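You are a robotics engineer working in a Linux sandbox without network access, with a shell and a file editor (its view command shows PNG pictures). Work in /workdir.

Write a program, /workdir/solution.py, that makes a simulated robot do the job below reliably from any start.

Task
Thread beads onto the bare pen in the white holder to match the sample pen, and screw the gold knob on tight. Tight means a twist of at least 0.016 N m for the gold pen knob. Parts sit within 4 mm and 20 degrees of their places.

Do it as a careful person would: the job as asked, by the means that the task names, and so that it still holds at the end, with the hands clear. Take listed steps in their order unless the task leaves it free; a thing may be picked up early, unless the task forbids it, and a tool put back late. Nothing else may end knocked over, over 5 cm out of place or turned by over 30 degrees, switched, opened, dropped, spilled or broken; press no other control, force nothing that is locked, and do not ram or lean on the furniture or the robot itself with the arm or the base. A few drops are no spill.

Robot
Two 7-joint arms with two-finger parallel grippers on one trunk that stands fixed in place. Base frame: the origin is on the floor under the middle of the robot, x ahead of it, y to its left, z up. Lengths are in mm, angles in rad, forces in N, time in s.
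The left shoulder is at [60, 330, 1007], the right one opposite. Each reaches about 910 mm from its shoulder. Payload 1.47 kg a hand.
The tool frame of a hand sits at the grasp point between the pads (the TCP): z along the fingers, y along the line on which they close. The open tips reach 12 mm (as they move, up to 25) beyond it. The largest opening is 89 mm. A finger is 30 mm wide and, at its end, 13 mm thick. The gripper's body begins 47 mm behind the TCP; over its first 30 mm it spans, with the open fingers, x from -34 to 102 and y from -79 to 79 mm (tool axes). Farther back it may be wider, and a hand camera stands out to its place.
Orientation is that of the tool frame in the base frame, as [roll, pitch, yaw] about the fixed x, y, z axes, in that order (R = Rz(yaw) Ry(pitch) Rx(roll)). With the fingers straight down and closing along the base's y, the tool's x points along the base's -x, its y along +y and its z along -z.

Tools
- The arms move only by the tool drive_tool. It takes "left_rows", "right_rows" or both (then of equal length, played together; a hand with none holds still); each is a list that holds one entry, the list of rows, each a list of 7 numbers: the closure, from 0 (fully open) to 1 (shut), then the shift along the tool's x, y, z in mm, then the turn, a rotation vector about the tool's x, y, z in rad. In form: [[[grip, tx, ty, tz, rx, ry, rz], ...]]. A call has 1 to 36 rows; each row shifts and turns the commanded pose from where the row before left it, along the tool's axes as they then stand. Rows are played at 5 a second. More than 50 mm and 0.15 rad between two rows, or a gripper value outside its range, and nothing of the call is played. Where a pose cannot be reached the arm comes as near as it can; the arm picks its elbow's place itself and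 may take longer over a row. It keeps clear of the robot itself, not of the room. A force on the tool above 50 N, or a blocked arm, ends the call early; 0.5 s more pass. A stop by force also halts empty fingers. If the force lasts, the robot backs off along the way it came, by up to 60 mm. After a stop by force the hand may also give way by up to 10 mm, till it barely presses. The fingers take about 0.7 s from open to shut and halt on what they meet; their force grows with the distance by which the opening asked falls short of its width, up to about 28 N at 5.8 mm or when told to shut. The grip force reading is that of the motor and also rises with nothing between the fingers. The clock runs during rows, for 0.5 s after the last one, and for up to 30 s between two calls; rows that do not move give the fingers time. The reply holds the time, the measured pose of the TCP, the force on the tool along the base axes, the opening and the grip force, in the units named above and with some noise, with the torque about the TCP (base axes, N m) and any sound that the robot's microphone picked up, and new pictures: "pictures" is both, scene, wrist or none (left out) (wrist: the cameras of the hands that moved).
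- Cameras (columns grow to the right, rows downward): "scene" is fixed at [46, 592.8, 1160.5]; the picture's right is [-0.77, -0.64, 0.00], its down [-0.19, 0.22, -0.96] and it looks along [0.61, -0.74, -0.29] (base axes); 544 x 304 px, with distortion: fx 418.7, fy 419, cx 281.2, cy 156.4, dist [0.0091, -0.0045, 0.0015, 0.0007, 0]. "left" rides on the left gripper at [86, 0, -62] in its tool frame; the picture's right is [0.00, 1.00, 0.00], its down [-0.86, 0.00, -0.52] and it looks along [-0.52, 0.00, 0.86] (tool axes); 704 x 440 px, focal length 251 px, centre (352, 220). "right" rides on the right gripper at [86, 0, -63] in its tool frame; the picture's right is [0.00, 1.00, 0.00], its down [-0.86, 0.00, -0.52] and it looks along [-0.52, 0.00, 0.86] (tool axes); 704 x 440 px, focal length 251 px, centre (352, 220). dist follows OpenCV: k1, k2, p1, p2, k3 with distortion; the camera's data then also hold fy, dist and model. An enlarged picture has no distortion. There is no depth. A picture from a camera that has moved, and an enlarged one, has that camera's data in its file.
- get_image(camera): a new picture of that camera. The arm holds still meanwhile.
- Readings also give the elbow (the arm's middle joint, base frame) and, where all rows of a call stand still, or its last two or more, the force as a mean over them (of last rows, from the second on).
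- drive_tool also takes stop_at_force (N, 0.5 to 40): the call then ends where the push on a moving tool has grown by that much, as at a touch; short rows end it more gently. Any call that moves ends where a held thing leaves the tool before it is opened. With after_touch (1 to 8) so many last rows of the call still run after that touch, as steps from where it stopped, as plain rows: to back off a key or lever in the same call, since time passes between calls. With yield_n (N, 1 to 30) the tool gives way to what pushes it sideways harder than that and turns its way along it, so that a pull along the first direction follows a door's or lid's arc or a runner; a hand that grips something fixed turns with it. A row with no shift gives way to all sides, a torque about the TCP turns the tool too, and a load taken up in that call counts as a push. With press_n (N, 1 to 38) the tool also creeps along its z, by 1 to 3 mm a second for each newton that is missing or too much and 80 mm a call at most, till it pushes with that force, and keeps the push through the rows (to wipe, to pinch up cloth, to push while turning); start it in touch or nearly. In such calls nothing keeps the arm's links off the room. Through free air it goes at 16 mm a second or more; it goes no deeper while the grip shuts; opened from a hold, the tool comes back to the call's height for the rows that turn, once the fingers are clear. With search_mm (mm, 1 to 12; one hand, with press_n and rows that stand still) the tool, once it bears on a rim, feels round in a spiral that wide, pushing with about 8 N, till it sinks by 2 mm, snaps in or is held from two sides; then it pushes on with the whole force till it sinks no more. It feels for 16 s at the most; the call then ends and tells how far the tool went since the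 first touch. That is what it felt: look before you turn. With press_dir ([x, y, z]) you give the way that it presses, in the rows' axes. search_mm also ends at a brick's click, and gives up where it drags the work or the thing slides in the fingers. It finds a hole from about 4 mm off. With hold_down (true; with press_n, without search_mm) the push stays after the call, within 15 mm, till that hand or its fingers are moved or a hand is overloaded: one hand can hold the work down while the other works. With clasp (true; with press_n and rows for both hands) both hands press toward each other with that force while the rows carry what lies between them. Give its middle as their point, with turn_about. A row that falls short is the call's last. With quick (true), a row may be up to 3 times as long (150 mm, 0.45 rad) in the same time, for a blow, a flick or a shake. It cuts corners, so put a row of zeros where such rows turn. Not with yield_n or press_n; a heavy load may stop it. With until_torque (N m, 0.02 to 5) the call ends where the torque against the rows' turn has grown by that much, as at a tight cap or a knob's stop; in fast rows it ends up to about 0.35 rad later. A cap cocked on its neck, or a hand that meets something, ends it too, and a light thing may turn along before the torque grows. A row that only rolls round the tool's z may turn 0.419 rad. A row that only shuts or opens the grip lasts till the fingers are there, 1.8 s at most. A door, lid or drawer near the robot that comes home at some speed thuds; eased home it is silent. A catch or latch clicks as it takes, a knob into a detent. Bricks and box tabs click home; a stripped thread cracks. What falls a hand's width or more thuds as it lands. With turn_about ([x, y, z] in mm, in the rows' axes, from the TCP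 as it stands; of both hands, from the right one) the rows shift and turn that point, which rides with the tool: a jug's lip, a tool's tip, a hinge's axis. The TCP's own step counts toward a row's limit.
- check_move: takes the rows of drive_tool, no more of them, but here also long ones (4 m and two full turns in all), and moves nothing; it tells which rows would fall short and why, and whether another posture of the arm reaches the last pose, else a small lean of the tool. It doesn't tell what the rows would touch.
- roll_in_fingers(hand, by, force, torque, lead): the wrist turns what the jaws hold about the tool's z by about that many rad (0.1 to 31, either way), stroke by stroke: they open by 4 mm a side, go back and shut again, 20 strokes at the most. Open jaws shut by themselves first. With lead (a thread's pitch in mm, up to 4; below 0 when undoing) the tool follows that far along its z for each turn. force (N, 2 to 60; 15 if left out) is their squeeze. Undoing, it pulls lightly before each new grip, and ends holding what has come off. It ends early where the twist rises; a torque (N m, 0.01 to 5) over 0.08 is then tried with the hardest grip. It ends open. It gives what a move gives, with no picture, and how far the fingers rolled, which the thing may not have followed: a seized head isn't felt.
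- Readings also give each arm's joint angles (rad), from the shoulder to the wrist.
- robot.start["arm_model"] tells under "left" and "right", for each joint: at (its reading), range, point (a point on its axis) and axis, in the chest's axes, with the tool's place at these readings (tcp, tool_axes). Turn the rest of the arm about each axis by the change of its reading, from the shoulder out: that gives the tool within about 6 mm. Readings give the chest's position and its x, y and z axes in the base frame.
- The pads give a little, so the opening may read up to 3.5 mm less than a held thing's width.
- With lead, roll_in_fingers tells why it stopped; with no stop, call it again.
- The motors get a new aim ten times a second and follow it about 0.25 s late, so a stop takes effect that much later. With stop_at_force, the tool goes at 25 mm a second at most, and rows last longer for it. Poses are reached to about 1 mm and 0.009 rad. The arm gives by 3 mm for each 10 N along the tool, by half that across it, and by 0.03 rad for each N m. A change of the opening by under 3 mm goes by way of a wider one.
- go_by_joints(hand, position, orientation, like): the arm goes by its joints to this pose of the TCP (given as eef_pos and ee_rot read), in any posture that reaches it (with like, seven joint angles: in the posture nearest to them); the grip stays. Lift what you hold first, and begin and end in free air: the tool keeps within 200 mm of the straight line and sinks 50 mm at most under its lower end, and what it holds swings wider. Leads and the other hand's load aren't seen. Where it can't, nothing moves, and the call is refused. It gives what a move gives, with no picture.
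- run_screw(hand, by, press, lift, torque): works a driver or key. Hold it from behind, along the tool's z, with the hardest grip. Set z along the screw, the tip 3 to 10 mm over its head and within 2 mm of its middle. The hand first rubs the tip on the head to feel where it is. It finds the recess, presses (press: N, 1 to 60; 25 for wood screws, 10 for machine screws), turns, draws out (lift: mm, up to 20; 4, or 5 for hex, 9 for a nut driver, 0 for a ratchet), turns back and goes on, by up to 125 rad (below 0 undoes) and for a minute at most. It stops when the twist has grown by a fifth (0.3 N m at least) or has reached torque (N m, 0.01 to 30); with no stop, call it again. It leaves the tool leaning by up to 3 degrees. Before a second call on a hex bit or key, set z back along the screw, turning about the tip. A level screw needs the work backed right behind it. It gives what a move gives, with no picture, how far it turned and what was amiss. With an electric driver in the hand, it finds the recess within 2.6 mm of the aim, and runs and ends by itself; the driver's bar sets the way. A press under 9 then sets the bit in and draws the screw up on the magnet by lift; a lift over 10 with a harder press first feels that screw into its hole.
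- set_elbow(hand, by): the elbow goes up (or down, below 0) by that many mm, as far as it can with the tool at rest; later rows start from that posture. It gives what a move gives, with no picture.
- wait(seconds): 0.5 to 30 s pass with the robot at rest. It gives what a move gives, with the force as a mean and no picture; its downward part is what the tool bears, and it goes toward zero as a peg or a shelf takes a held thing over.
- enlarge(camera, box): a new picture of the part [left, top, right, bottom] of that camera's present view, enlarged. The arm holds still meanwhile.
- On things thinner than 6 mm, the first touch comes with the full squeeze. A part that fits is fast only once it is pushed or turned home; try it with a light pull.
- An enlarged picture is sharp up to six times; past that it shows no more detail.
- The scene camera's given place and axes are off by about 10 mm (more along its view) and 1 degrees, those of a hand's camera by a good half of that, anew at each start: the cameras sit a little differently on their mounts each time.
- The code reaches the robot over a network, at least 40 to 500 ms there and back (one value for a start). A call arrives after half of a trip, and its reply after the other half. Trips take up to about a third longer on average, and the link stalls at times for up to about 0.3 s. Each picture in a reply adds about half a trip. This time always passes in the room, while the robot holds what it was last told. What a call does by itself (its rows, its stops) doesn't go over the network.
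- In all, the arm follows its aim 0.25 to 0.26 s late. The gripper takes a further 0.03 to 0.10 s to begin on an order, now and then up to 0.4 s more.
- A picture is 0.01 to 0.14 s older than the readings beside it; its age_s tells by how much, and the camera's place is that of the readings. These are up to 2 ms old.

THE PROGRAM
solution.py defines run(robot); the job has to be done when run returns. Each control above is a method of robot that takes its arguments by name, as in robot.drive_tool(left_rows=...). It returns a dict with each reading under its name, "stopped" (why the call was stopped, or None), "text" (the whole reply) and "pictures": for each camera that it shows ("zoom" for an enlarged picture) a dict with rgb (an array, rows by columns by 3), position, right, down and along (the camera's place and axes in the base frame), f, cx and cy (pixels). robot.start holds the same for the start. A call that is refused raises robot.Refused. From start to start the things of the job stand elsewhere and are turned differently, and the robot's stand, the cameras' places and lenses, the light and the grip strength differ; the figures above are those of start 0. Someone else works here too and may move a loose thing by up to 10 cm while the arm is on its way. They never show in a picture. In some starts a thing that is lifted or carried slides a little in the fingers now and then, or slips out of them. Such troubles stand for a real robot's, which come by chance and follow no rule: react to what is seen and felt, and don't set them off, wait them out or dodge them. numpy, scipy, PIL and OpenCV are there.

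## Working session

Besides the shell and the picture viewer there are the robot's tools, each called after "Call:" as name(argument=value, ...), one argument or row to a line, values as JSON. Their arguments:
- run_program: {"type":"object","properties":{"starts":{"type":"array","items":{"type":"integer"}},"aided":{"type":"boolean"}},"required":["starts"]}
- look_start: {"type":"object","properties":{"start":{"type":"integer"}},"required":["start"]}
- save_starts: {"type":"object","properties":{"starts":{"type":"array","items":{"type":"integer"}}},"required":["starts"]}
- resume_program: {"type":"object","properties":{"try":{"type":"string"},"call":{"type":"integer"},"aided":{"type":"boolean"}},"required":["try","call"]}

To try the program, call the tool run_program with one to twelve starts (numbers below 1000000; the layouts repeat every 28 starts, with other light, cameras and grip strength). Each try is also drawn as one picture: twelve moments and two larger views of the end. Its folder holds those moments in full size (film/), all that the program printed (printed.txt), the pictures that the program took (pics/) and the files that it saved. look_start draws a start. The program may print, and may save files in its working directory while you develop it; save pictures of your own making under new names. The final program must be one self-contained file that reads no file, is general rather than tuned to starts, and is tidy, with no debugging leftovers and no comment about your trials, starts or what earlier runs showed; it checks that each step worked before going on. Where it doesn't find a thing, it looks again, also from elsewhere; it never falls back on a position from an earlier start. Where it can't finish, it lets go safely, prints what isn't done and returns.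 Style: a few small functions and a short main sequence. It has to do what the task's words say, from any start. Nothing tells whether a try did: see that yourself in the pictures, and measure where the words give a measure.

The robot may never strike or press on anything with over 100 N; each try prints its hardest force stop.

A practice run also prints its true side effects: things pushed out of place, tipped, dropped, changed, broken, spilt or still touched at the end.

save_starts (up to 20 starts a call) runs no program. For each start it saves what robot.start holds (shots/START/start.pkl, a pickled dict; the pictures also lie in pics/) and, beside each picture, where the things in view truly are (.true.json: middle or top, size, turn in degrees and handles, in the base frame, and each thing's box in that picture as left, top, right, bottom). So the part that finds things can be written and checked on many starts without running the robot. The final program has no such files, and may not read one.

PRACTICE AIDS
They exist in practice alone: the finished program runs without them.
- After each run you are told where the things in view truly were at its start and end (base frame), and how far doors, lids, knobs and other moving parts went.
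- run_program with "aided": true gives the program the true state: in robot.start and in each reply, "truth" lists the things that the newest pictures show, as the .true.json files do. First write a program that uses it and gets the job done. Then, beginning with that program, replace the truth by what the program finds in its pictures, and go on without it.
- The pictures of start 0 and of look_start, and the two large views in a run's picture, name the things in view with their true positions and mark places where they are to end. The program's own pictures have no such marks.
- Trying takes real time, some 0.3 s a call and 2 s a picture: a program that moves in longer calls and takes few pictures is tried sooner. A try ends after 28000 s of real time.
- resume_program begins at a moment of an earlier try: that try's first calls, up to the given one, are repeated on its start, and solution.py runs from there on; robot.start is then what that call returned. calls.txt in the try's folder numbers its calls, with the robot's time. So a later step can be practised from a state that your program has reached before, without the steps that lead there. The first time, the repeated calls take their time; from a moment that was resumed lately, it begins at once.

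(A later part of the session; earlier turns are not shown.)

View /workdir/m1.png

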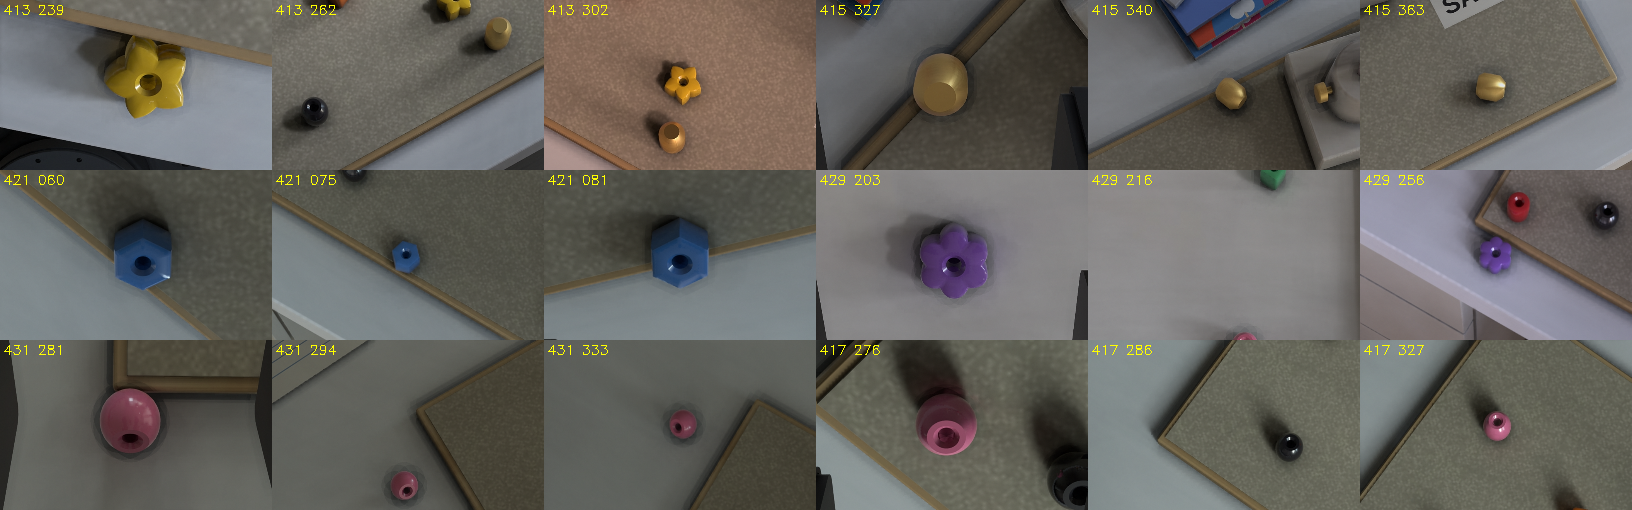

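Call:
run_program(
  starts=[434,435,436,437,438,439,440,441,442,443,444,447],
)

```text
start 434: the program ran to its end; ended at 657 s after 406 calls; force stops 0; side effects: none; picture: runs/058_start434/film.png
truly, at the start (base frame, mm): bare pen stand middle [607.0, 34.0, 844.0], turned -93.0 degrees; blue hexagon bead middle [533.0, 60.0, 763.0], turned 137.0 degrees; white round bead middle [646.0, 88.0, 764.0], turned 82.0 degrees; purple flower bead middle [527.0, 289.0, 754.0], turned -132.0 degrees; green cube bead middle [501.0, 208.0, 756.0], turned 156.0 degrees; red barrel bead middle [669.0, 24.0, 764.0], turned 129.0 degrees; yellow star bead middle [516.0, 46.0, 762.0], turned 135.0 degrees; pink round bead middle [694.0, 277.0, 757.0], turned -134.0 degrees; gold pen knob middle [587.0, -102.0, 766.0], turned -126.0 degrees; finished sample pen middle [653.0, -79.0, 849.0], turned -93.0 degrees; cream bead board middle [609.0, 54.0, 754.0], turned -93.0 degrees; black round bead middle [556.0, 160.0, 765.0], turned -70.0 degrees; orange cube bead middle [614.0, 107.0, 764.0], turned 22.0 degrees
truly, at the end (base frame, mm): bare pen stand middle [611.0, 39.0, 844.0], turned -98.0 degrees; blue hexagon bead middle [612.0, 39.0, 847.0], turned 120.0 degrees; white round bead middle [612.0, 39.0, 859.0], turned 138.0 degrees; purple flower bead middle [612.0, 39.0, 869.0], turned -179.0 degrees; green cube bead middle [612.0, 39.0, 880.0], turned 155.0 degrees; red barrel bead middle [612.0, 39.0, 893.0], turned -133.0 degrees; yellow star bead middle [612.0, 40.0, 904.0], turned 152.0 degrees; pink round bead middle [612.0, 39.0, 915.0], turned -149.0 degrees; gold pen knob middle [611.0, 39.0, 932.0], turned -76.0 degrees
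truly, parts that move: top left drawer slides from 0 (shut) to 360 (open) mm: 0 at the start, 0 to 0 on the way, 0 at the end

start 435: the program ran to its end; ended at 809 s after 464 calls; force stops 0; side effects: none; picture: runs/058_start435/film.png
truly, at the start (base frame, mm): bare pen stand middle [609.0, -311.0, 836.0], turned 53.0 degrees; blue hexagon bead middle [642.0, -89.0, 763.0], turned -105.0 degrees; white round bead middle [508.0, -184.0, 757.0], turned 25.0 degrees; purple flower bead middle [658.0, 134.0, 754.0], turned 82.0 degrees; green cube bead middle [611.0, 99.0, 764.0], turned 128.0 degrees; red barrel bead middle [634.0, 41.0, 764.0], turned 98.0 degrees; yellow star bead middle [603.0, -138.0, 762.0], turned 97.0 degrees; pink round bead middle [522.0, 76.0, 765.0], turned -138.0 degrees; gold pen knob middle [489.0, 7.0, 759.0], turned 101.0 degrees; black round bead middle [557.0, 36.0, 765.0], turned -67.0 degrees; orange cube bead middle [617.0, -15.0, 764.0], turned 25.0 degrees; cream bead board middle [615.0, -67.0, 754.0], turned -90.0 degrees; finished sample pen middle [667.0, -197.0, 849.0], turned -90.0 degrees; swatch card middle [800.0, 173.0, 751.0], turned -86.0 degrees
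truly, at the end (base frame, mm): bare pen stand middle [610.0, -310.0, 836.0], turned 50.0 degrees; blue hexagon bead middle [609.0, -311.0, 839.0], turned -174.0 degrees; white round bead middle [609.0, -311.0, 851.0], turned 165.0 degrees; purple flower bead middle [610.0, -311.0, 861.0], turned 28.0 degrees; green cube bead middle [610.0, -311.0, 872.0], turned 91.0 degrees; red barrel bead middle [610.0, -311.0, 885.0], turned 63.0 degrees; yellow star bead middle [611.0, -311.0, 896.0], turned 85.0 degrees; pink round bead middle [610.0, -311.0, 907.0], turned -159.0 degrees; gold pen knob middle [610.0, -310.0, 924.0], turned 78.0 degrees
truly, parts that move: top left drawer slides from 0 (shut) to 360 (open) mm: 0 at the start, 0 to 0 on the way, 0 at the end

start 436: the program ran to its end; ended at 807 s after 515 calls; force stops 0; side effects: none; picture: runs/058_start436/film.png
truly, at the start (base frame, mm): bare pen stand middle [681.0, 61.0, 844.0], turned 23.0 degrees; blue hexagon bead middle [565.0, 145.0, 763.0], turned -36.0 degrees; white round bead middle [520.0, 11.0, 764.0], turned 71.0 degrees; purple flower bead middle [676.0, 333.0, 754.0], turned 110.0 degrees; green cube bead middle [517.0, 294.0, 756.0], turned 64.0 degrees; red barrel bead middle [644.0, 174.0, 764.0], turned 156.0 degrees; yellow star bead middle [510.0, -27.0, 762.0], turned -174.0 degrees; pink round bead middle [560.0, 306.0, 757.0], turned -82.0 degrees; gold pen knob middle [543.0, 46.0, 766.0], turned -65.0 degrees; black round bead middle [551.0, 188.0, 765.0], turned -67.0 degrees; finished sample pen middle [662.0, -45.0, 849.0], turned -90.0 degrees; cream bead board middle [610.0, 85.0, 754.0], turned -90.0 degrees; orange cube bead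 middle [612.0, 138.0, 764.0], turned 25.0 degrees
truly, at the end (base frame, mm): bare pen stand middle [700.0, 64.0, 844.0], turned 29.0 degrees; blue hexagon bead middle [700.0, 64.0, 847.0], turned -53.0 degrees; white round bead middle [700.0, 64.0, 859.0], turned 17.0 degrees; purple flower bead middle [700.0, 64.0, 869.0], turned 64.0 degrees; green cube bead middle [700.0, 64.0, 880.0], turned 71.0 degrees; red barrel bead middle [700.0, 64.0, 893.0], turned 148.0 degrees; yellow star bead middle [700.0, 63.0, 904.0], turned 24.0 degrees; pink round bead middle [700.0, 64.0, 915.0], turned -76.0 degrees; gold pen knob middle [700.0, 64.0, 932.0], turned -60.0 degrees
truly, parts that move: top left drawer slides from 0 (shut) to 360 (open) mm: 0 at the start, 0 to 0 on the way, 0 at the end; middle left drawer slides from 0 (shut) to 360 (open) mm: 0 at the start, 0 to 0 on the way, 0 at the end

start 437: the program ran to its end; ended at 895 s after 533 calls; force stops 0; side effects: none; picture: runs/058_start437/film.png
truly, at the start (base frame, mm): bare pen stand middle [751.0, -88.0, 844.0], turned -55.0 degrees; blue hexagon bead middle [631.0, -66.0, 763.0], turned -3.0 degrees; white round bead middle [625.0, -211.0, 764.0], turned 97.0 degrees; purple flower bead middle [628.0, 151.0, 754.0], turned -53.0 degrees; green cube bead middle [591.0, 92.0, 756.0], turned -98.0 degrees; red barrel bead middle [670.0, -9.0, 764.0], turned -19.0 degrees; yellow star bead middle [597.0, -67.0, 754.0], turned -55.0 degrees; pink round bead middle [694.0, 200.0, 757.0], turned 99.0 degrees; gold pen knob middle [602.0, 5.0, 759.0], turned -28.0 degrees; black round bead middle [651.0, 38.0, 765.0], turned -67.0 degrees; orange cube bead middle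 [712.0, -12.0, 764.0], turned 25.0 degrees
truly, at the end (base frame, mm): bare pen stand middle [757.0, -87.0, 844.0], turned -64.0 degrees; blue hexagon bead middle [758.0, -87.0, 847.0], turned -17.0 degrees; white round bead middle [758.0, -87.0, 859.0], turned 100.0 degrees; purple flower bead middle [758.0, -87.0, 869.0], turned -76.0 degrees; green cube bead middle [758.0, -87.0, 880.0], turned -83.0 degrees; red barrel bead middle [758.0, -87.0, 893.0], turned -19.0 degrees; yellow star bead middle [757.0, -86.0, 904.0], turned -138.0 degrees; pink round bead middle [757.0, -87.0, 915.0], turned 24.0 degrees; gold pen knob middle [757.0, -87.0, 932.0], turned -15.0 degrees
truly, parts that move: top left drawer slides from 0 (shut) to 360 (open) mm: 0 at the start, 0 to 0 on the way, 0 at the end; middle left drawer slides from 0 (shut) to 360 (open) mm: 0 at the start, 0 to 0 on the way, 0 at the end

start 438: the program ran to its end; ended at 826 s after 560 calls; force stops 0; side effects: bead green on the floor; picture: runs/058_start438/film.png
truly, at the start (base frame, mm): bare pen stand middle [675.0, -104.0, 844.0], turned 111.0 degrees; blue hexagon bead middle [701.0, 79.0, 763.0], turned 53.0 degrees; white round bead middle [754.0, -20.0, 756.0], turned 85.0 degrees; purple flower bead middle [587.0, 137.0, 754.0], turned -30.0 degrees; green cube bead middle [507.0, 158.0, 756.0], turned -72.0 degrees; red barrel bead middle [620.0, 30.0, 764.0], turned 155.0 degrees; yellow star bead middle [541.0, -136.0, 762.0], turned 144.0 degrees; pink round bead middle [650.0, 217.0, 757.0], turned 167.0 degrees; gold pen knob middle [558.0, -229.0, 766.0], turned -12.0 degrees; black round bead middle [555.0, 33.0, 765.0], turned -66.0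 degrees; finished sample pen middle [670.0, -197.0, 849.0], turned -89.0 degrees; orange cube bead middle [616.0, -16.0, 764.0], turned 26.0 degrees; cream bead board middle [615.0, -68.0, 754.0], turned -89.0 degrees
truly, at the end (base frame, mm): bare pen stand middle [675.0, -104.0, 844.0], turned 111.0 degrees; blue hexagon bead middle [674.0, -104.0, 847.0], turned 51.0 degrees; white round bead middle [674.0, -105.0, 859.0], turned 89.0 degrees; purple flower bead middle [675.0, -104.0, 869.0], turned -63.0 degrees; green cube bead middle [492.0, 209.0, 6.0], turned 15.0 degrees; red barrel bead middle [620.0, 30.0, 764.0], turned 155.0 degrees; yellow star bead middle [541.0, -136.0, 762.0], turned 144.0 degrees; pink round bead middle [650.0, 217.0, 757.0], turned 167.0 degrees; gold pen knob middle [558.0, -229.0, 766.0], turned -12.0 degrees
truly, parts that move: top left drawer slides from 0 (shut) to 360 (open) mm: 0 at the start, 0 to 0 on the way, 0 at the end; middle left drawer slides from 0 (shut) to 360 (open) mm: 0 at the start, 0 to 0 on the way, 0 at the end
Not done: threading the beads and screwing the knob on (the green cube bead was not found). Beads threaded: 3.

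start 439: the program ran to its end; ended at 895 s after 568 calls; force stops 0; side effects: none; picture: runs/058_start439/film.png
truly, at the start (base frame, mm): bare pen stand middle [792.0, 24.0, 844.0], turned -80.0 degrees; blue hexagon bead middle [692.0, 174.0, 763.0], turned -77.0 degrees; white round bead middle [619.0, 68.0, 764.0], turned 111.0 degrees; purple flower bead middle [732.0, 247.0, 754.0], turned 114.0 degrees; green cube bead middle [620.0, 188.0, 764.0], turned -126.0 degrees; red barrel bead middle [688.0, -61.0, 764.0], turned 120.0 degrees; yellow star bead middle [640.0, -74.0, 762.0], turned -50.0 degrees; pink round bead middle [778.0, 335.0, 757.0], turned -84.0 degrees; gold pen knob middle [692.0, -107.0, 766.0], turned -72.0 degrees; black round bead middle [651.0, 138.0, 765.0], turned -67.0 degrees; orange cube bead middle [712.0, 88.0, 764.0], turned 25.0 degrees; cream bead board middle [710.0, 35.0, 754.0], turned -90.0 degrees
truly, at the end (base frame, mm): bare pen stand middle [782.0, 28.0, 844.0], turned -90.0 degrees; blue hexagon bead middle [781.0, 29.0, 847.0], turned -60.0 degrees; white round bead middle [782.0, 29.0, 859.0], turned 129.0 degrees; purple flower bead middle [782.0, 29.0, 869.0], turned 109.0 degrees; green cube bead middle [782.0, 29.0, 880.0], turned -161.0 degrees; red barrel bead middle [782.0, 29.0, 893.0], turned 118.0 degrees; yellow star bead middle [781.0, 28.0, 904.0], turned -11.0 degrees; pink round bead middle [782.0, 29.0, 915.0], turned -104.0 degrees; gold pen knob middle [782.0, 28.0, 932.0], turned -77.0 degrees
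truly, parts that move: top left drawer slides from 0 (shut) to 360 (open) mm: 0 at the start, 0 to 0 on the way, 0 at the end; middle left drawer slides from 0 (shut) to 360 (open) mm: 0 at the start, 0 to 0 on the way, 0 at the end

start 440: the program ran to its end; ended at 863 s after 553 calls; force stops 0; side effects: none; picture: runs/058_start440/film.png
truly, at the start (base frame, mm): bare pen stand middle [726.0, -91.0, 844.0], turned -87.0 degrees; blue hexagon bead middle [720.0, -194.0, 763.0], turned -129.0 degrees; white round bead middle [616.0, -76.0, 756.0], turned -134.0 degrees; purple flower bead middle [719.0, 180.0, 754.0], turned 104.0 degrees; green cube bead middle [673.0, 154.0, 756.0], turned -11.0 degrees; red barrel bead middle [791.0, -62.0, 764.0], turned -95.0 degrees; yellow star bead middle [634.0, -173.0, 762.0], turned 24.0 degrees; pink round bead middle [760.0, 179.0, 757.0], turned 167.0 degrees; gold pen knob middle [660.0, -110.0, 766.0], turned -84.0 degrees; black round bead middle [661.0, 29.0, 765.0], turned -64.0 degrees; finished sample pen middle [784.0, -198.0, 849.0], turned -87.0 degrees; cream bead board middle [725.0, -71.0, 754.0], turned -87.0 degrees; orange cube bead middle [725.0, -18.0, 764.0], turned 28.0 degrees
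truly, at the end (base frame, mm): bare pen stand middle [731.0, -85.0, 844.0], turned -90.0 degrees; blue hexagon bead middle [732.0, -86.0, 847.0], turned -126.0 degrees; white round bead middle [731.0, -86.0, 859.0], turned 93.0 degrees; purple flower bead middle [731.0, -86.0, 869.0], turned 105.0 degrees; green cube bead middle [731.0, -86.0, 880.0], turned -33.0 degrees; red barrel bead middle [731.0, -86.0, 893.0], turned -33.0 degrees; yellow star bead middle [731.0, -87.0, 904.0], turned 18.0 degrees; pink round bead middle [731.0, -85.0, 915.0], turned 177.0 degrees; gold pen knob middle [731.0, -85.0, 932.0], turned -55.0 degrees
truly, parts that move: top left drawer slides from 0 (shut) to 360 (open) mm: 0 at the start, 0 to 0 on the way, 0 at the end; middle left drawer slides from 0 (shut) to 360 (open) mm: 0 at the start, 0 to 0 on the way, 0 at the end

start 441: the program ran to its end; ended at 1071 s after 548 calls; force stops 0; side effects: none; picture: runs/058_start441/film.png
truly, at the start (base frame, mm): bare pen stand middle [813.0, 21.0, 844.0], turned 158.0 degrees; blue hexagon bead middle [637.0, -31.0, 763.0], turned 85.0 degrees; white round bead middle [661.0, -163.0, 756.0], turned -173.0 degrees; purple flower bead middle [603.0, 238.0, 754.0], turned 153.0 degrees; green cube bead middle [715.0, 267.0, 756.0], turned 92.0 degrees; red barrel bead middle [698.0, 15.0, 764.0], turned -105.0 degrees; yellow star bead middle [600.0, 20.0, 754.0], turned 49.0 degrees; pink round bead middle [763.0, 184.0, 765.0], turned -152.0 degrees; gold pen knob middle [638.0, 15.0, 766.0], turned -106.0 degrees; black round bead middle [651.0, 138.0, 765.0], turned -67.0 degrees; finished sample pen middle [762.0, -95.0, 849.0], turned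 -90.0 degrees; orange cube bead middle [712.0, 88.0, 764.0], turned 25.0 degrees; cream bead board middle [710.0, 35.0, 754.0], turned -90.0 degrees
truly, at the end (base frame, mm): bare pen stand middle [806.0, 22.0, 844.0], turned 149.0 degrees; blue hexagon bead middle [806.0, 23.0, 847.0], turned 120.0 degrees; white round bead middle [806.0, 23.0, 859.0], turned 101.0 degrees; purple flower bead middle [806.0, 23.0, 869.0], turned -170.0 degrees; green cube bead middle [806.0, 23.0, 880.0], turned 149.0 degrees; red barrel bead middle [806.0, 23.0, 893.0], turned -178.0 degrees; yellow star bead middle [805.0, 23.0, 904.0], turned -103.0 degrees; pink round bead middle [806.0, 22.0, 915.0], turned -130.0 degrees; gold pen knob middle [806.0, 22.0, 932.0], turned -154.0 degrees
truly, parts that move: top left drawer slides from 0 (shut) to 360 (open) mm: 0 at the start, 0 to 0 on the way, 0 at the end; middle left drawer slides from 0 (shut) to 360 (open) mm: 0 at the start, 0 to 0 on the way, 0 at the end

start 442: the program ran to its end; ended at 806 s after 473 calls; force stops 0; side effects: none; picture: runs/058_start442/film.png
truly, at the start (base frame, mm): bare pen stand middle [771.0, -37.0, 844.0], turned -131.0 degrees; blue hexagon bead middle [622.0, 123.0, 763.0], turned 38.0 degrees; white round bead middle [619.0, -82.0, 764.0], turned 72.0 degrees; purple flower bead middle [592.0, 133.0, 754.0], turned 32.0 degrees; green cube bead middle [653.0, 194.0, 756.0], turned -52.0 degrees; red barrel bead middle [690.0, -60.0, 764.0], turned 120.0 degrees; yellow star bead middle [584.0, 20.0, 754.0], turned 72.0 degrees; pink round bead middle [635.0, 230.0, 757.0], turned 16.0 degrees; gold pen knob middle [661.0, -244.0, 759.0],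 turned -124.0 degrees; black round bead middle [651.0, 88.0, 765.0], turned -67.0 degrees
truly, at the end (base frame, mm): bare pen stand middle [772.0, -41.0, 844.0], turned -133.0 degrees; blue hexagon bead middle [771.0, -41.0, 847.0], turned 49.0 degrees; white round bead middle [771.0, -40.0, 859.0], turned 97.0 degrees; purple flower bead middle [771.0, -41.0, 869.0], turned 45.0 degrees; green cube bead middle [772.0, -41.0, 880.0], turned -75.0 degrees; red barrel bead middle [772.0, -41.0, 893.0], turned 125.0 degrees; yellow star bead middle [773.0, -40.0, 904.0], turned 98.0 degrees; pink round bead middle [771.0, -40.0, 915.0], turned -4.0 degrees; gold pen knob middle [772.0, -41.0, 932.0], turned -105.0 degrees
truly, parts that move: top left drawer slides from 0 (shut) to 360 (open) mm: 0 at the start, 0 to 0 on the way, 0 at the end

start 443: the program ran to its end; ended at 883 s after 517 calls; force stops 0; side effects: none; picture: runs/058_start443/film.png
truly, at the start (base frame, mm): bare pen stand middle [622.0, -3.0, 844.0], turned -12.0 degrees; blue hexagon bead middle [537.0, 21.0, 763.0], turned 159.0 degrees; white round bead middle [436.0, -8.0, 756.0], turned -92.0 degrees; purple flower bead middle [517.0, 205.0, 762.0], turned -84.0 degrees; green cube bead middle [458.0, 249.0, 756.0], turned 160.0 degrees; red barrel bead middle [490.0, -16.0, 764.0], turned -118.0 degrees; yellow star bead middle [500.0, -173.0, 754.0], turned -56.0 degrees; pink round bead middle [581.0, 275.0, 757.0], turned -20.0 degrees; gold pen knob middle [673.0, 65.0, 766.0], turned -155.0 degrees; finished sample pen middle [618.0, -93.0, 849.0], turned -93.0 degrees; black round bead middle [519.0, 145.0, 765.0], turned -70.0 degrees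; orange cube bead middle [577.0, 92.0, 764.0], turned 22.0 degrees; cream bead board middle [573.0, 39.0, 754.0], turned -93.0 degrees
truly, at the end (base frame, mm): bare pen stand middle [622.0, -1.0, 844.0], turned -14.0 degrees; blue hexagon bead middle [622.0, -1.0, 847.0], turned 176.0 degrees; white round bead middle [623.0, -1.0, 859.0], turned -156.0 degrees; purple flower bead middle [622.0, -1.0, 869.0], turned -62.0 degrees; green cube bead middle [623.0, -1.0, 880.0], turned 143.0 degrees; red barrel bead middle [623.0, -1.0, 893.0], turned -116.0 degrees; yellow star bead middle [622.0, -2.0, 904.0], turned -53.0 degrees; pink round bead middle [622.0, -1.0, 915.0], turned -48.0 degrees; gold pen knob middle [622.0, -1.0, 932.0], turned -179.0 degrees
truly, parts that move: top left drawer slides from 0 (shut) to 360 (open) mm: 0 at the start, 0 to 0 on the way, 0 at the end; middle left drawer slides from 0 (shut) to 360 (open) mm: 0 at the start, 0 to 0 on the way, 0 at the end

start 444: the program ran to its end; ended at 751 s after 444 calls; force stops 0; side effects: none; picture: runs/058_start444/film.png
truly, at the start (base frame, mm): bare pen stand middle [701.0, -89.0, 844.0], turned 168.0 degrees; blue hexagon bead middle [534.0, -131.0, 763.0], turned 75.0 degrees; white round bead middle [493.0, -123.0, 756.0], turned -176.0 degrees; purple flower bead middle [610.0, 237.0, 754.0], turned -115.0 degrees; green cube bead middle [607.0, 168.0, 756.0], turned 176.0 degrees; red barrel bead middle [685.0, 65.0, 764.0], turned -2.0 degrees; yellow star bead middle [655.0, -276.0, 754.0], turned 173.0 degrees; pink round bead middle [483.0, 101.0, 757.0], turned 102.0 degrees; gold pen knob middle [557.0, -279.0, 758.0], turned 30.0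 degrees; black round bead middle [551.0, 38.0, 765.0], turned -67.0 degrees; finished sample pen middle [662.0, -195.0, 849.0], turned -90.0 degrees; cream bead board middle [610.0, -65.0, 754.0], turned -90.0 degrees; orange cube bead middle [612.0, -12.0, 764.0], turned 25.0 degrees
truly, at the end (base frame, mm): bare pen stand middle [700.0, -94.0, 844.0], turned 164.0 degrees; blue hexagon bead middle [700.0, -94.0, 847.0], turned 45.0 degrees; white round bead middle [701.0, -94.0, 859.0], turned -146.0 degrees; purple flower bead middle [701.0, -93.0, 869.0], turned -136.0 degrees; green cube bead middle [700.0, -93.0, 880.0], turned 105.0 degrees; red barrel bead middle [701.0, -94.0, 893.0], turned -17.0 degrees; yellow star bead middle [701.0, -92.0, 904.0], turned 153.0 degrees; pink round bead middle [701.0, -94.0, 915.0], turned 76.0 degrees; gold pen knob middle [700.0, -94.0, 932.0], turned 146.0 degrees
truly, parts that move: top left drawer slides from 0 (shut) to 360 (open) mm: 0 at the start, 0 to 0 on the way, 0 at the end; middle left drawer slides from 0 (shut) to 360 (open) mm: 0 at the start, 0 to 0 on the way, 0 at the end

start 447: the program ran to its end; ended at 807 s after 460 calls; force stops 0; side effects: none; picture: runs/058_start447/film.png
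truly, at the start (base frame, mm): bare pen stand middle [489.0, -276.0, 842.0], turned 103.0 degrees; blue hexagon bead middle [502.0, -32.0, 763.0], turned 23.0 degrees; white round bead middle [640.0, -141.0, 764.0], turned -128.0 degrees; purple flower bead middle [598.0, 200.0, 754.0], turned 137.0 degrees; green cube bead middle [599.0, 139.0, 756.0], turned 37.0 degrees; red barrel bead middle [486.0, -100.0, 764.0], turned 2.0 degrees; yellow star bead middle [632.0, -28.0, 762.0], turned -89.0 degrees; pink round bead middle [560.0, 133.0, 757.0], turned -178.0 degrees; gold pen knob middle [556.0, -64.0, 766.0], turned 158.0 degrees; black round bead middle [485.0, 21.0, 765.0], turned -64.0 degrees; finished sample pen middle [606.0, -206.0, 849.0], turned -87.0 degrees; orange cube bead middle [548.0, -26.0, 764.0], turned 28.0 degrees; cream bead board middle [548.0, -79.0, 754.0], turned -87.0 degrees
truly, at the end (base frame, mm): bare pen stand middle [495.0, -301.0, 839.0], turned 96.0 degrees; blue hexagon bead middle [496.0, -301.0, 843.0], turned 17.0 degrees; white round bead middle [495.0, -303.0, 854.0], turned 169.0 degrees; purple flower bead middle [495.0, -304.0, 864.0], turned 87.0 degrees; green cube bead middle [495.0, -306.0, 875.0], turned -10.0 degrees; red barrel bead middle [496.0, -307.0, 888.0], turned -28.0 degrees; yellow star bead middle [495.0, -308.0, 899.0], turned -107.0 degrees; pink round bead middle [496.0, -310.0, 910.0], turned 135.0 degrees; gold pen knob middle [496.0, -311.0, 927.0], turned 111.0 degrees
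truly, parts that move: top left drawer slides from 0 (shut) to 360 (open) mm: 0 at the start, 0 to 0 on the way, 0 at the end
```

```bash
cd /workdir && cmp solution.py final_f.py && echo same && wc -l solution.py && cat t75.py && cat t76.py && cat mont.py && ls | head -100
```

```text
same
1317 solution.py
import glob,re,sys,json,numpy as np
for r in sorted(glob.glob('runs/'+sys.argv[1]+'_*')):
    calls=[l.split() for l in open(r+'/calls.txt') if l[0].isdigit()]
    ns=sorted(int(f.split('/')[-1].split('_')[0]) for f in glob.glob(r+'/pics/*_zoom.png'))
    J=[json.load(open(f'{r}/pics/{n:03d}_zoom.json')) for n in ns]
    s=''
    for j in J:
        f=round(j['f']); z=j['position'][2]
        s+={351:'s',1254:'F',627:'c'}.get(f, 't' if 480<f<520 else ('L' if z>1110 else 'p' if z<1000 else 'r'))
    s=re.sub('s{6,10}','[S]',s); s=re.sub('t+',lambda m:f't{len(m[0])//2}',s)
    print(r[5:],len(calls),s)
import glob,re,sys,json,numpy as np
for r in sorted(glob.glob('runs/'+sys.argv[1]+'_*')):
    calls=[l.split() for l in open(r+'/calls.txt') if l[0].isdigit()]
    ns=sorted(int(f.split('/')[-1].split('_')[0]) for f in glob.glob(r+'/pics/*_zoom.png'))
    J=[json.load(open(f'{r}/pics/{n:03d}_zoom.json')) for n in ns]
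    en=[i for i,c in enumerate(calls) if c[-1]=='enlarge']
    s=''.join({351:'s',1254:'F',627:'c'}.get(round(j['f']), 't' if 480<j['f']<520 else ('L' if j['position'][2]>1110 else 'p' if j['position'][2]<1000 else 'r')) for j in J)
    for m in re.finditer('[prF]L',s):
        k=m.start(); seq=''.join({'drive_tool':'d','go_by_joints':'g','wait':'w'}.get(c[-1],'?') for c in calls[en[k]+1:en[k+1]])
        print(r[5:],s[k:k+3],seq,'pics',ns[k],ns[k+1],ns[k+12] if s[k+2]=='s' else '')
import sys
from PIL import Image, ImageDraw
r=sys.argv[1]; ns=[int(x) for x in sys.argv[3:]]; cols=3 if len(ns)>4 else 2; W,H=(528,330) if cols==3 else (704,440)
M=Image.new('RGB',(cols*W,H*((len(ns)+cols-1)//cols)))
for k,n in enumerate(ns):
    im=Image.open(f'{r}/pics/{n:03d}_zoom.png').convert('RGB').resize((W,H)); ImageDraw.Draw(im).text((5,5),str(n),fill='yellow'); M.paste(im,(k%cols*W,k//cols*H))
M.save(sys.argv[2])
__pycache__
cache
cal.py
cal2.py
cal3.py
cand.py
dev
dl.py
ev.py
fin.sh
final_a.py
final_b.py
final_c.py
final_d.py
final_e.py
final_f.py
g.py
kin.py
lg.py
m1.png
m2.png
mem.txt
mk.sh
mont.py
o0.txt
o1.txt
o7.txt
pics
rl.py
rp.py
runs
shots
solution.py
src
src_022
src_023
src_027
src_032
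src_038
src_042
src_043
src_047
src_049
src_052
src_054
src_056
start0
t1.py
t10.py
t11.py
t12.py
t13.py
t14.py
t15.py
t16.py
t17.py
t18.py
t19.py
t2.py
t20.py
t21.py
t22.py
t23.py
t24.py
t25.py
t26.py
t27.py
t28.py
t29.py
t3.py
t30.py
t31.py
t32.py
t4.py
t40.py
t41.py
t42.py
t43.py
t44.py
t45.py
t46.py
t47.py
t48.py
t49.py
t5.py
t50.py
t51.py
t52.py
t53.py
t54.py
t55.py
t56.py
t57.py
t58.py
t59.py
t6.py
t60.py
t61.py
t62.py
t63.py
```

```bash
cd /workdir && python3 t75.py 058; python3 t76.py 058
```

```text
058_start434 406 [S]cLprrFcLprrFcLprrFcLprrFcLprrFcLprrFcLprrFcLprrFt14c
058_start435 464 [S]cLprrFcLLL[S]LLLprrFcLprrFcLprrFcLprrFcLprrFcLprrFcLprrFt14c
058_start436 515 [S]cLprrFcLprrFcLprrFcLprrFcLprrFcLpL[S]LprrFcLprrFcLprrFt21cc
058_start437 533 [S]cLprrFcLprrFcLprrFcLprrFcLprrFcLpLpLpLpLprrFcLprrFcLprrFt24c
058_start438 560 [S]cLprrFcLpLprrFcLpL[S]LprrFcLpL[S]LLLLL[S]LLLLLLLL[S]LLLLLL[S]LL[S]LLLLL
058_start439 568 [S]cLprrFcLprrFcLprrFcLprrFcLprrFcLpL[S]LprrFcLprrFcLprrFt30c
058_start440 553 [S]cLpLprrFcLprrFcLpLprrFcLprrFcLpLpLpLprrFcLprrFcLpLprrFcLprrFt24c
058_start441 548 [S]cLprrFcLprrFcLprrFcLprrFcLprrFcLpLpLprrFcLprrFcLprrFt31c
058_start442 473 [S]cLprrFcLprrFcLprrFcLprrFcLprrFcLprrFcLprrFcLprrFt25c
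058_start443 517 [S]cLprrFcLpLpLprrFcLpL[S]LprrFcLprrFcLprrFcLprrFcLprrFcLprrFt16ccc
058_start444 443 [S]cLprrFcLprrFcLprrFcLprrFcLprrFcLprrFcLprrFcLprrFt20c
058_start447 460 [S]cLprrrr[S]rrFcLpLprrFcLprrFcLprrFcLprrFcLprrFcLprrFcLprrFt14c
058_start436 pLs dddddgwd pics 238 247 287
058_start437 pLp dddgwd pics 235 242 
058_start437 pLp dddgwd pics 248 256 
058_start437 pLp dddgwd pics 261 269 
058_start437 pLp ddddgwdddddgwd pics 274 291 
058_start438 pLp dddgwd pics 101 109 
058_start438 pLs ddddgwddgwd pics 155 169 212
058_start438 pLs ddddgwddgwd pics 255 268 310
058_start439 pLs dddddgwd pics 241 251 291
058_start440 pLp dddgwd pics 58 67 
058_start440 pLp dddddgwd pics 148 158 
058_start440 pLp dddgwd pics 233 240 
058_start440 pLp dddgwd pics 246 253 
058_start440 pLp dddgwd pics 259 266 
058_start440 pLp dddddgwd pics 342 352 
058_start441 pLp dddgwd pics 240 248 
058_start441 pLp ddddgwdddddgwd pics 253 270 
058_start443 pLp dddgwd pics 102 111 
058_start443 pLp dddgwd pics 119 127 
058_start443 pLs dddddgwd pics 173 183 223
058_start447 pLp dddgwd pics 153 161 
```

```bash
cd /workdir && ls runs/058_start438 | head -20; cat runs/058_start438/printed.txt; python3 mont.py runs/058_start438 m1.png 155 169 212 255 268 310; sed -n 150,172p runs/058_start438/calls.txt; echo ...; sed -n 252,272p runs/058_start438/calls.txt
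```

```text
calls.txt
film
film.png
pics
printed.txt
solution.py
Not done: threading the beads and screwing the knob on (the green cube bead was not found). Beads threaded: 3.
150 257.1 s wait
151 257.3 s enlarge
152 259.1 s go_by_joints
153 260.4 s wait
154 260.5 s enlarge
155 263.8 s go_by_joints
156 265.0 s wait
157 265.2 s enlarge
158 267.1 s go_by_joints
159 268.2 s wait
160 268.4 s enlarge
161 271.9 s go_by_joints
162 273.1 s wait
163 276.5 s go_by_joints
164 277.7 s wait
165 277.9 s enlarge
166 281.6 s go_by_joints
167 282.8 s wait
168 283.1 s enlarge
169 285.1 s go_by_joints
170 286.3 s wait
171 286.5 s enlarge
172 289.7 s go_by_joints
...
252 416.4 s go_by_joints
253 417.6 s wait
254 421.6 s go_by_joints
255 422.8 s wait
256 423.0 s enlarge
257 426.9 s go_by_joints
258 428.1 s wait
259 428.3 s enlarge
260 430.3 s go_by_joints
261 431.5 s wait
262 431.7 s enlarge
263 435.0 s go_by_joints
264 436.2 s wait
265 436.4 s enlarge
266 438.4 s go_by_joints
267 439.6 s wait
268 439.7 s enlarge
269 444.6 s go_by_joints
270 445.8 s wait
271 446.7 s drive_tool
272 446.9 s enlarge
```

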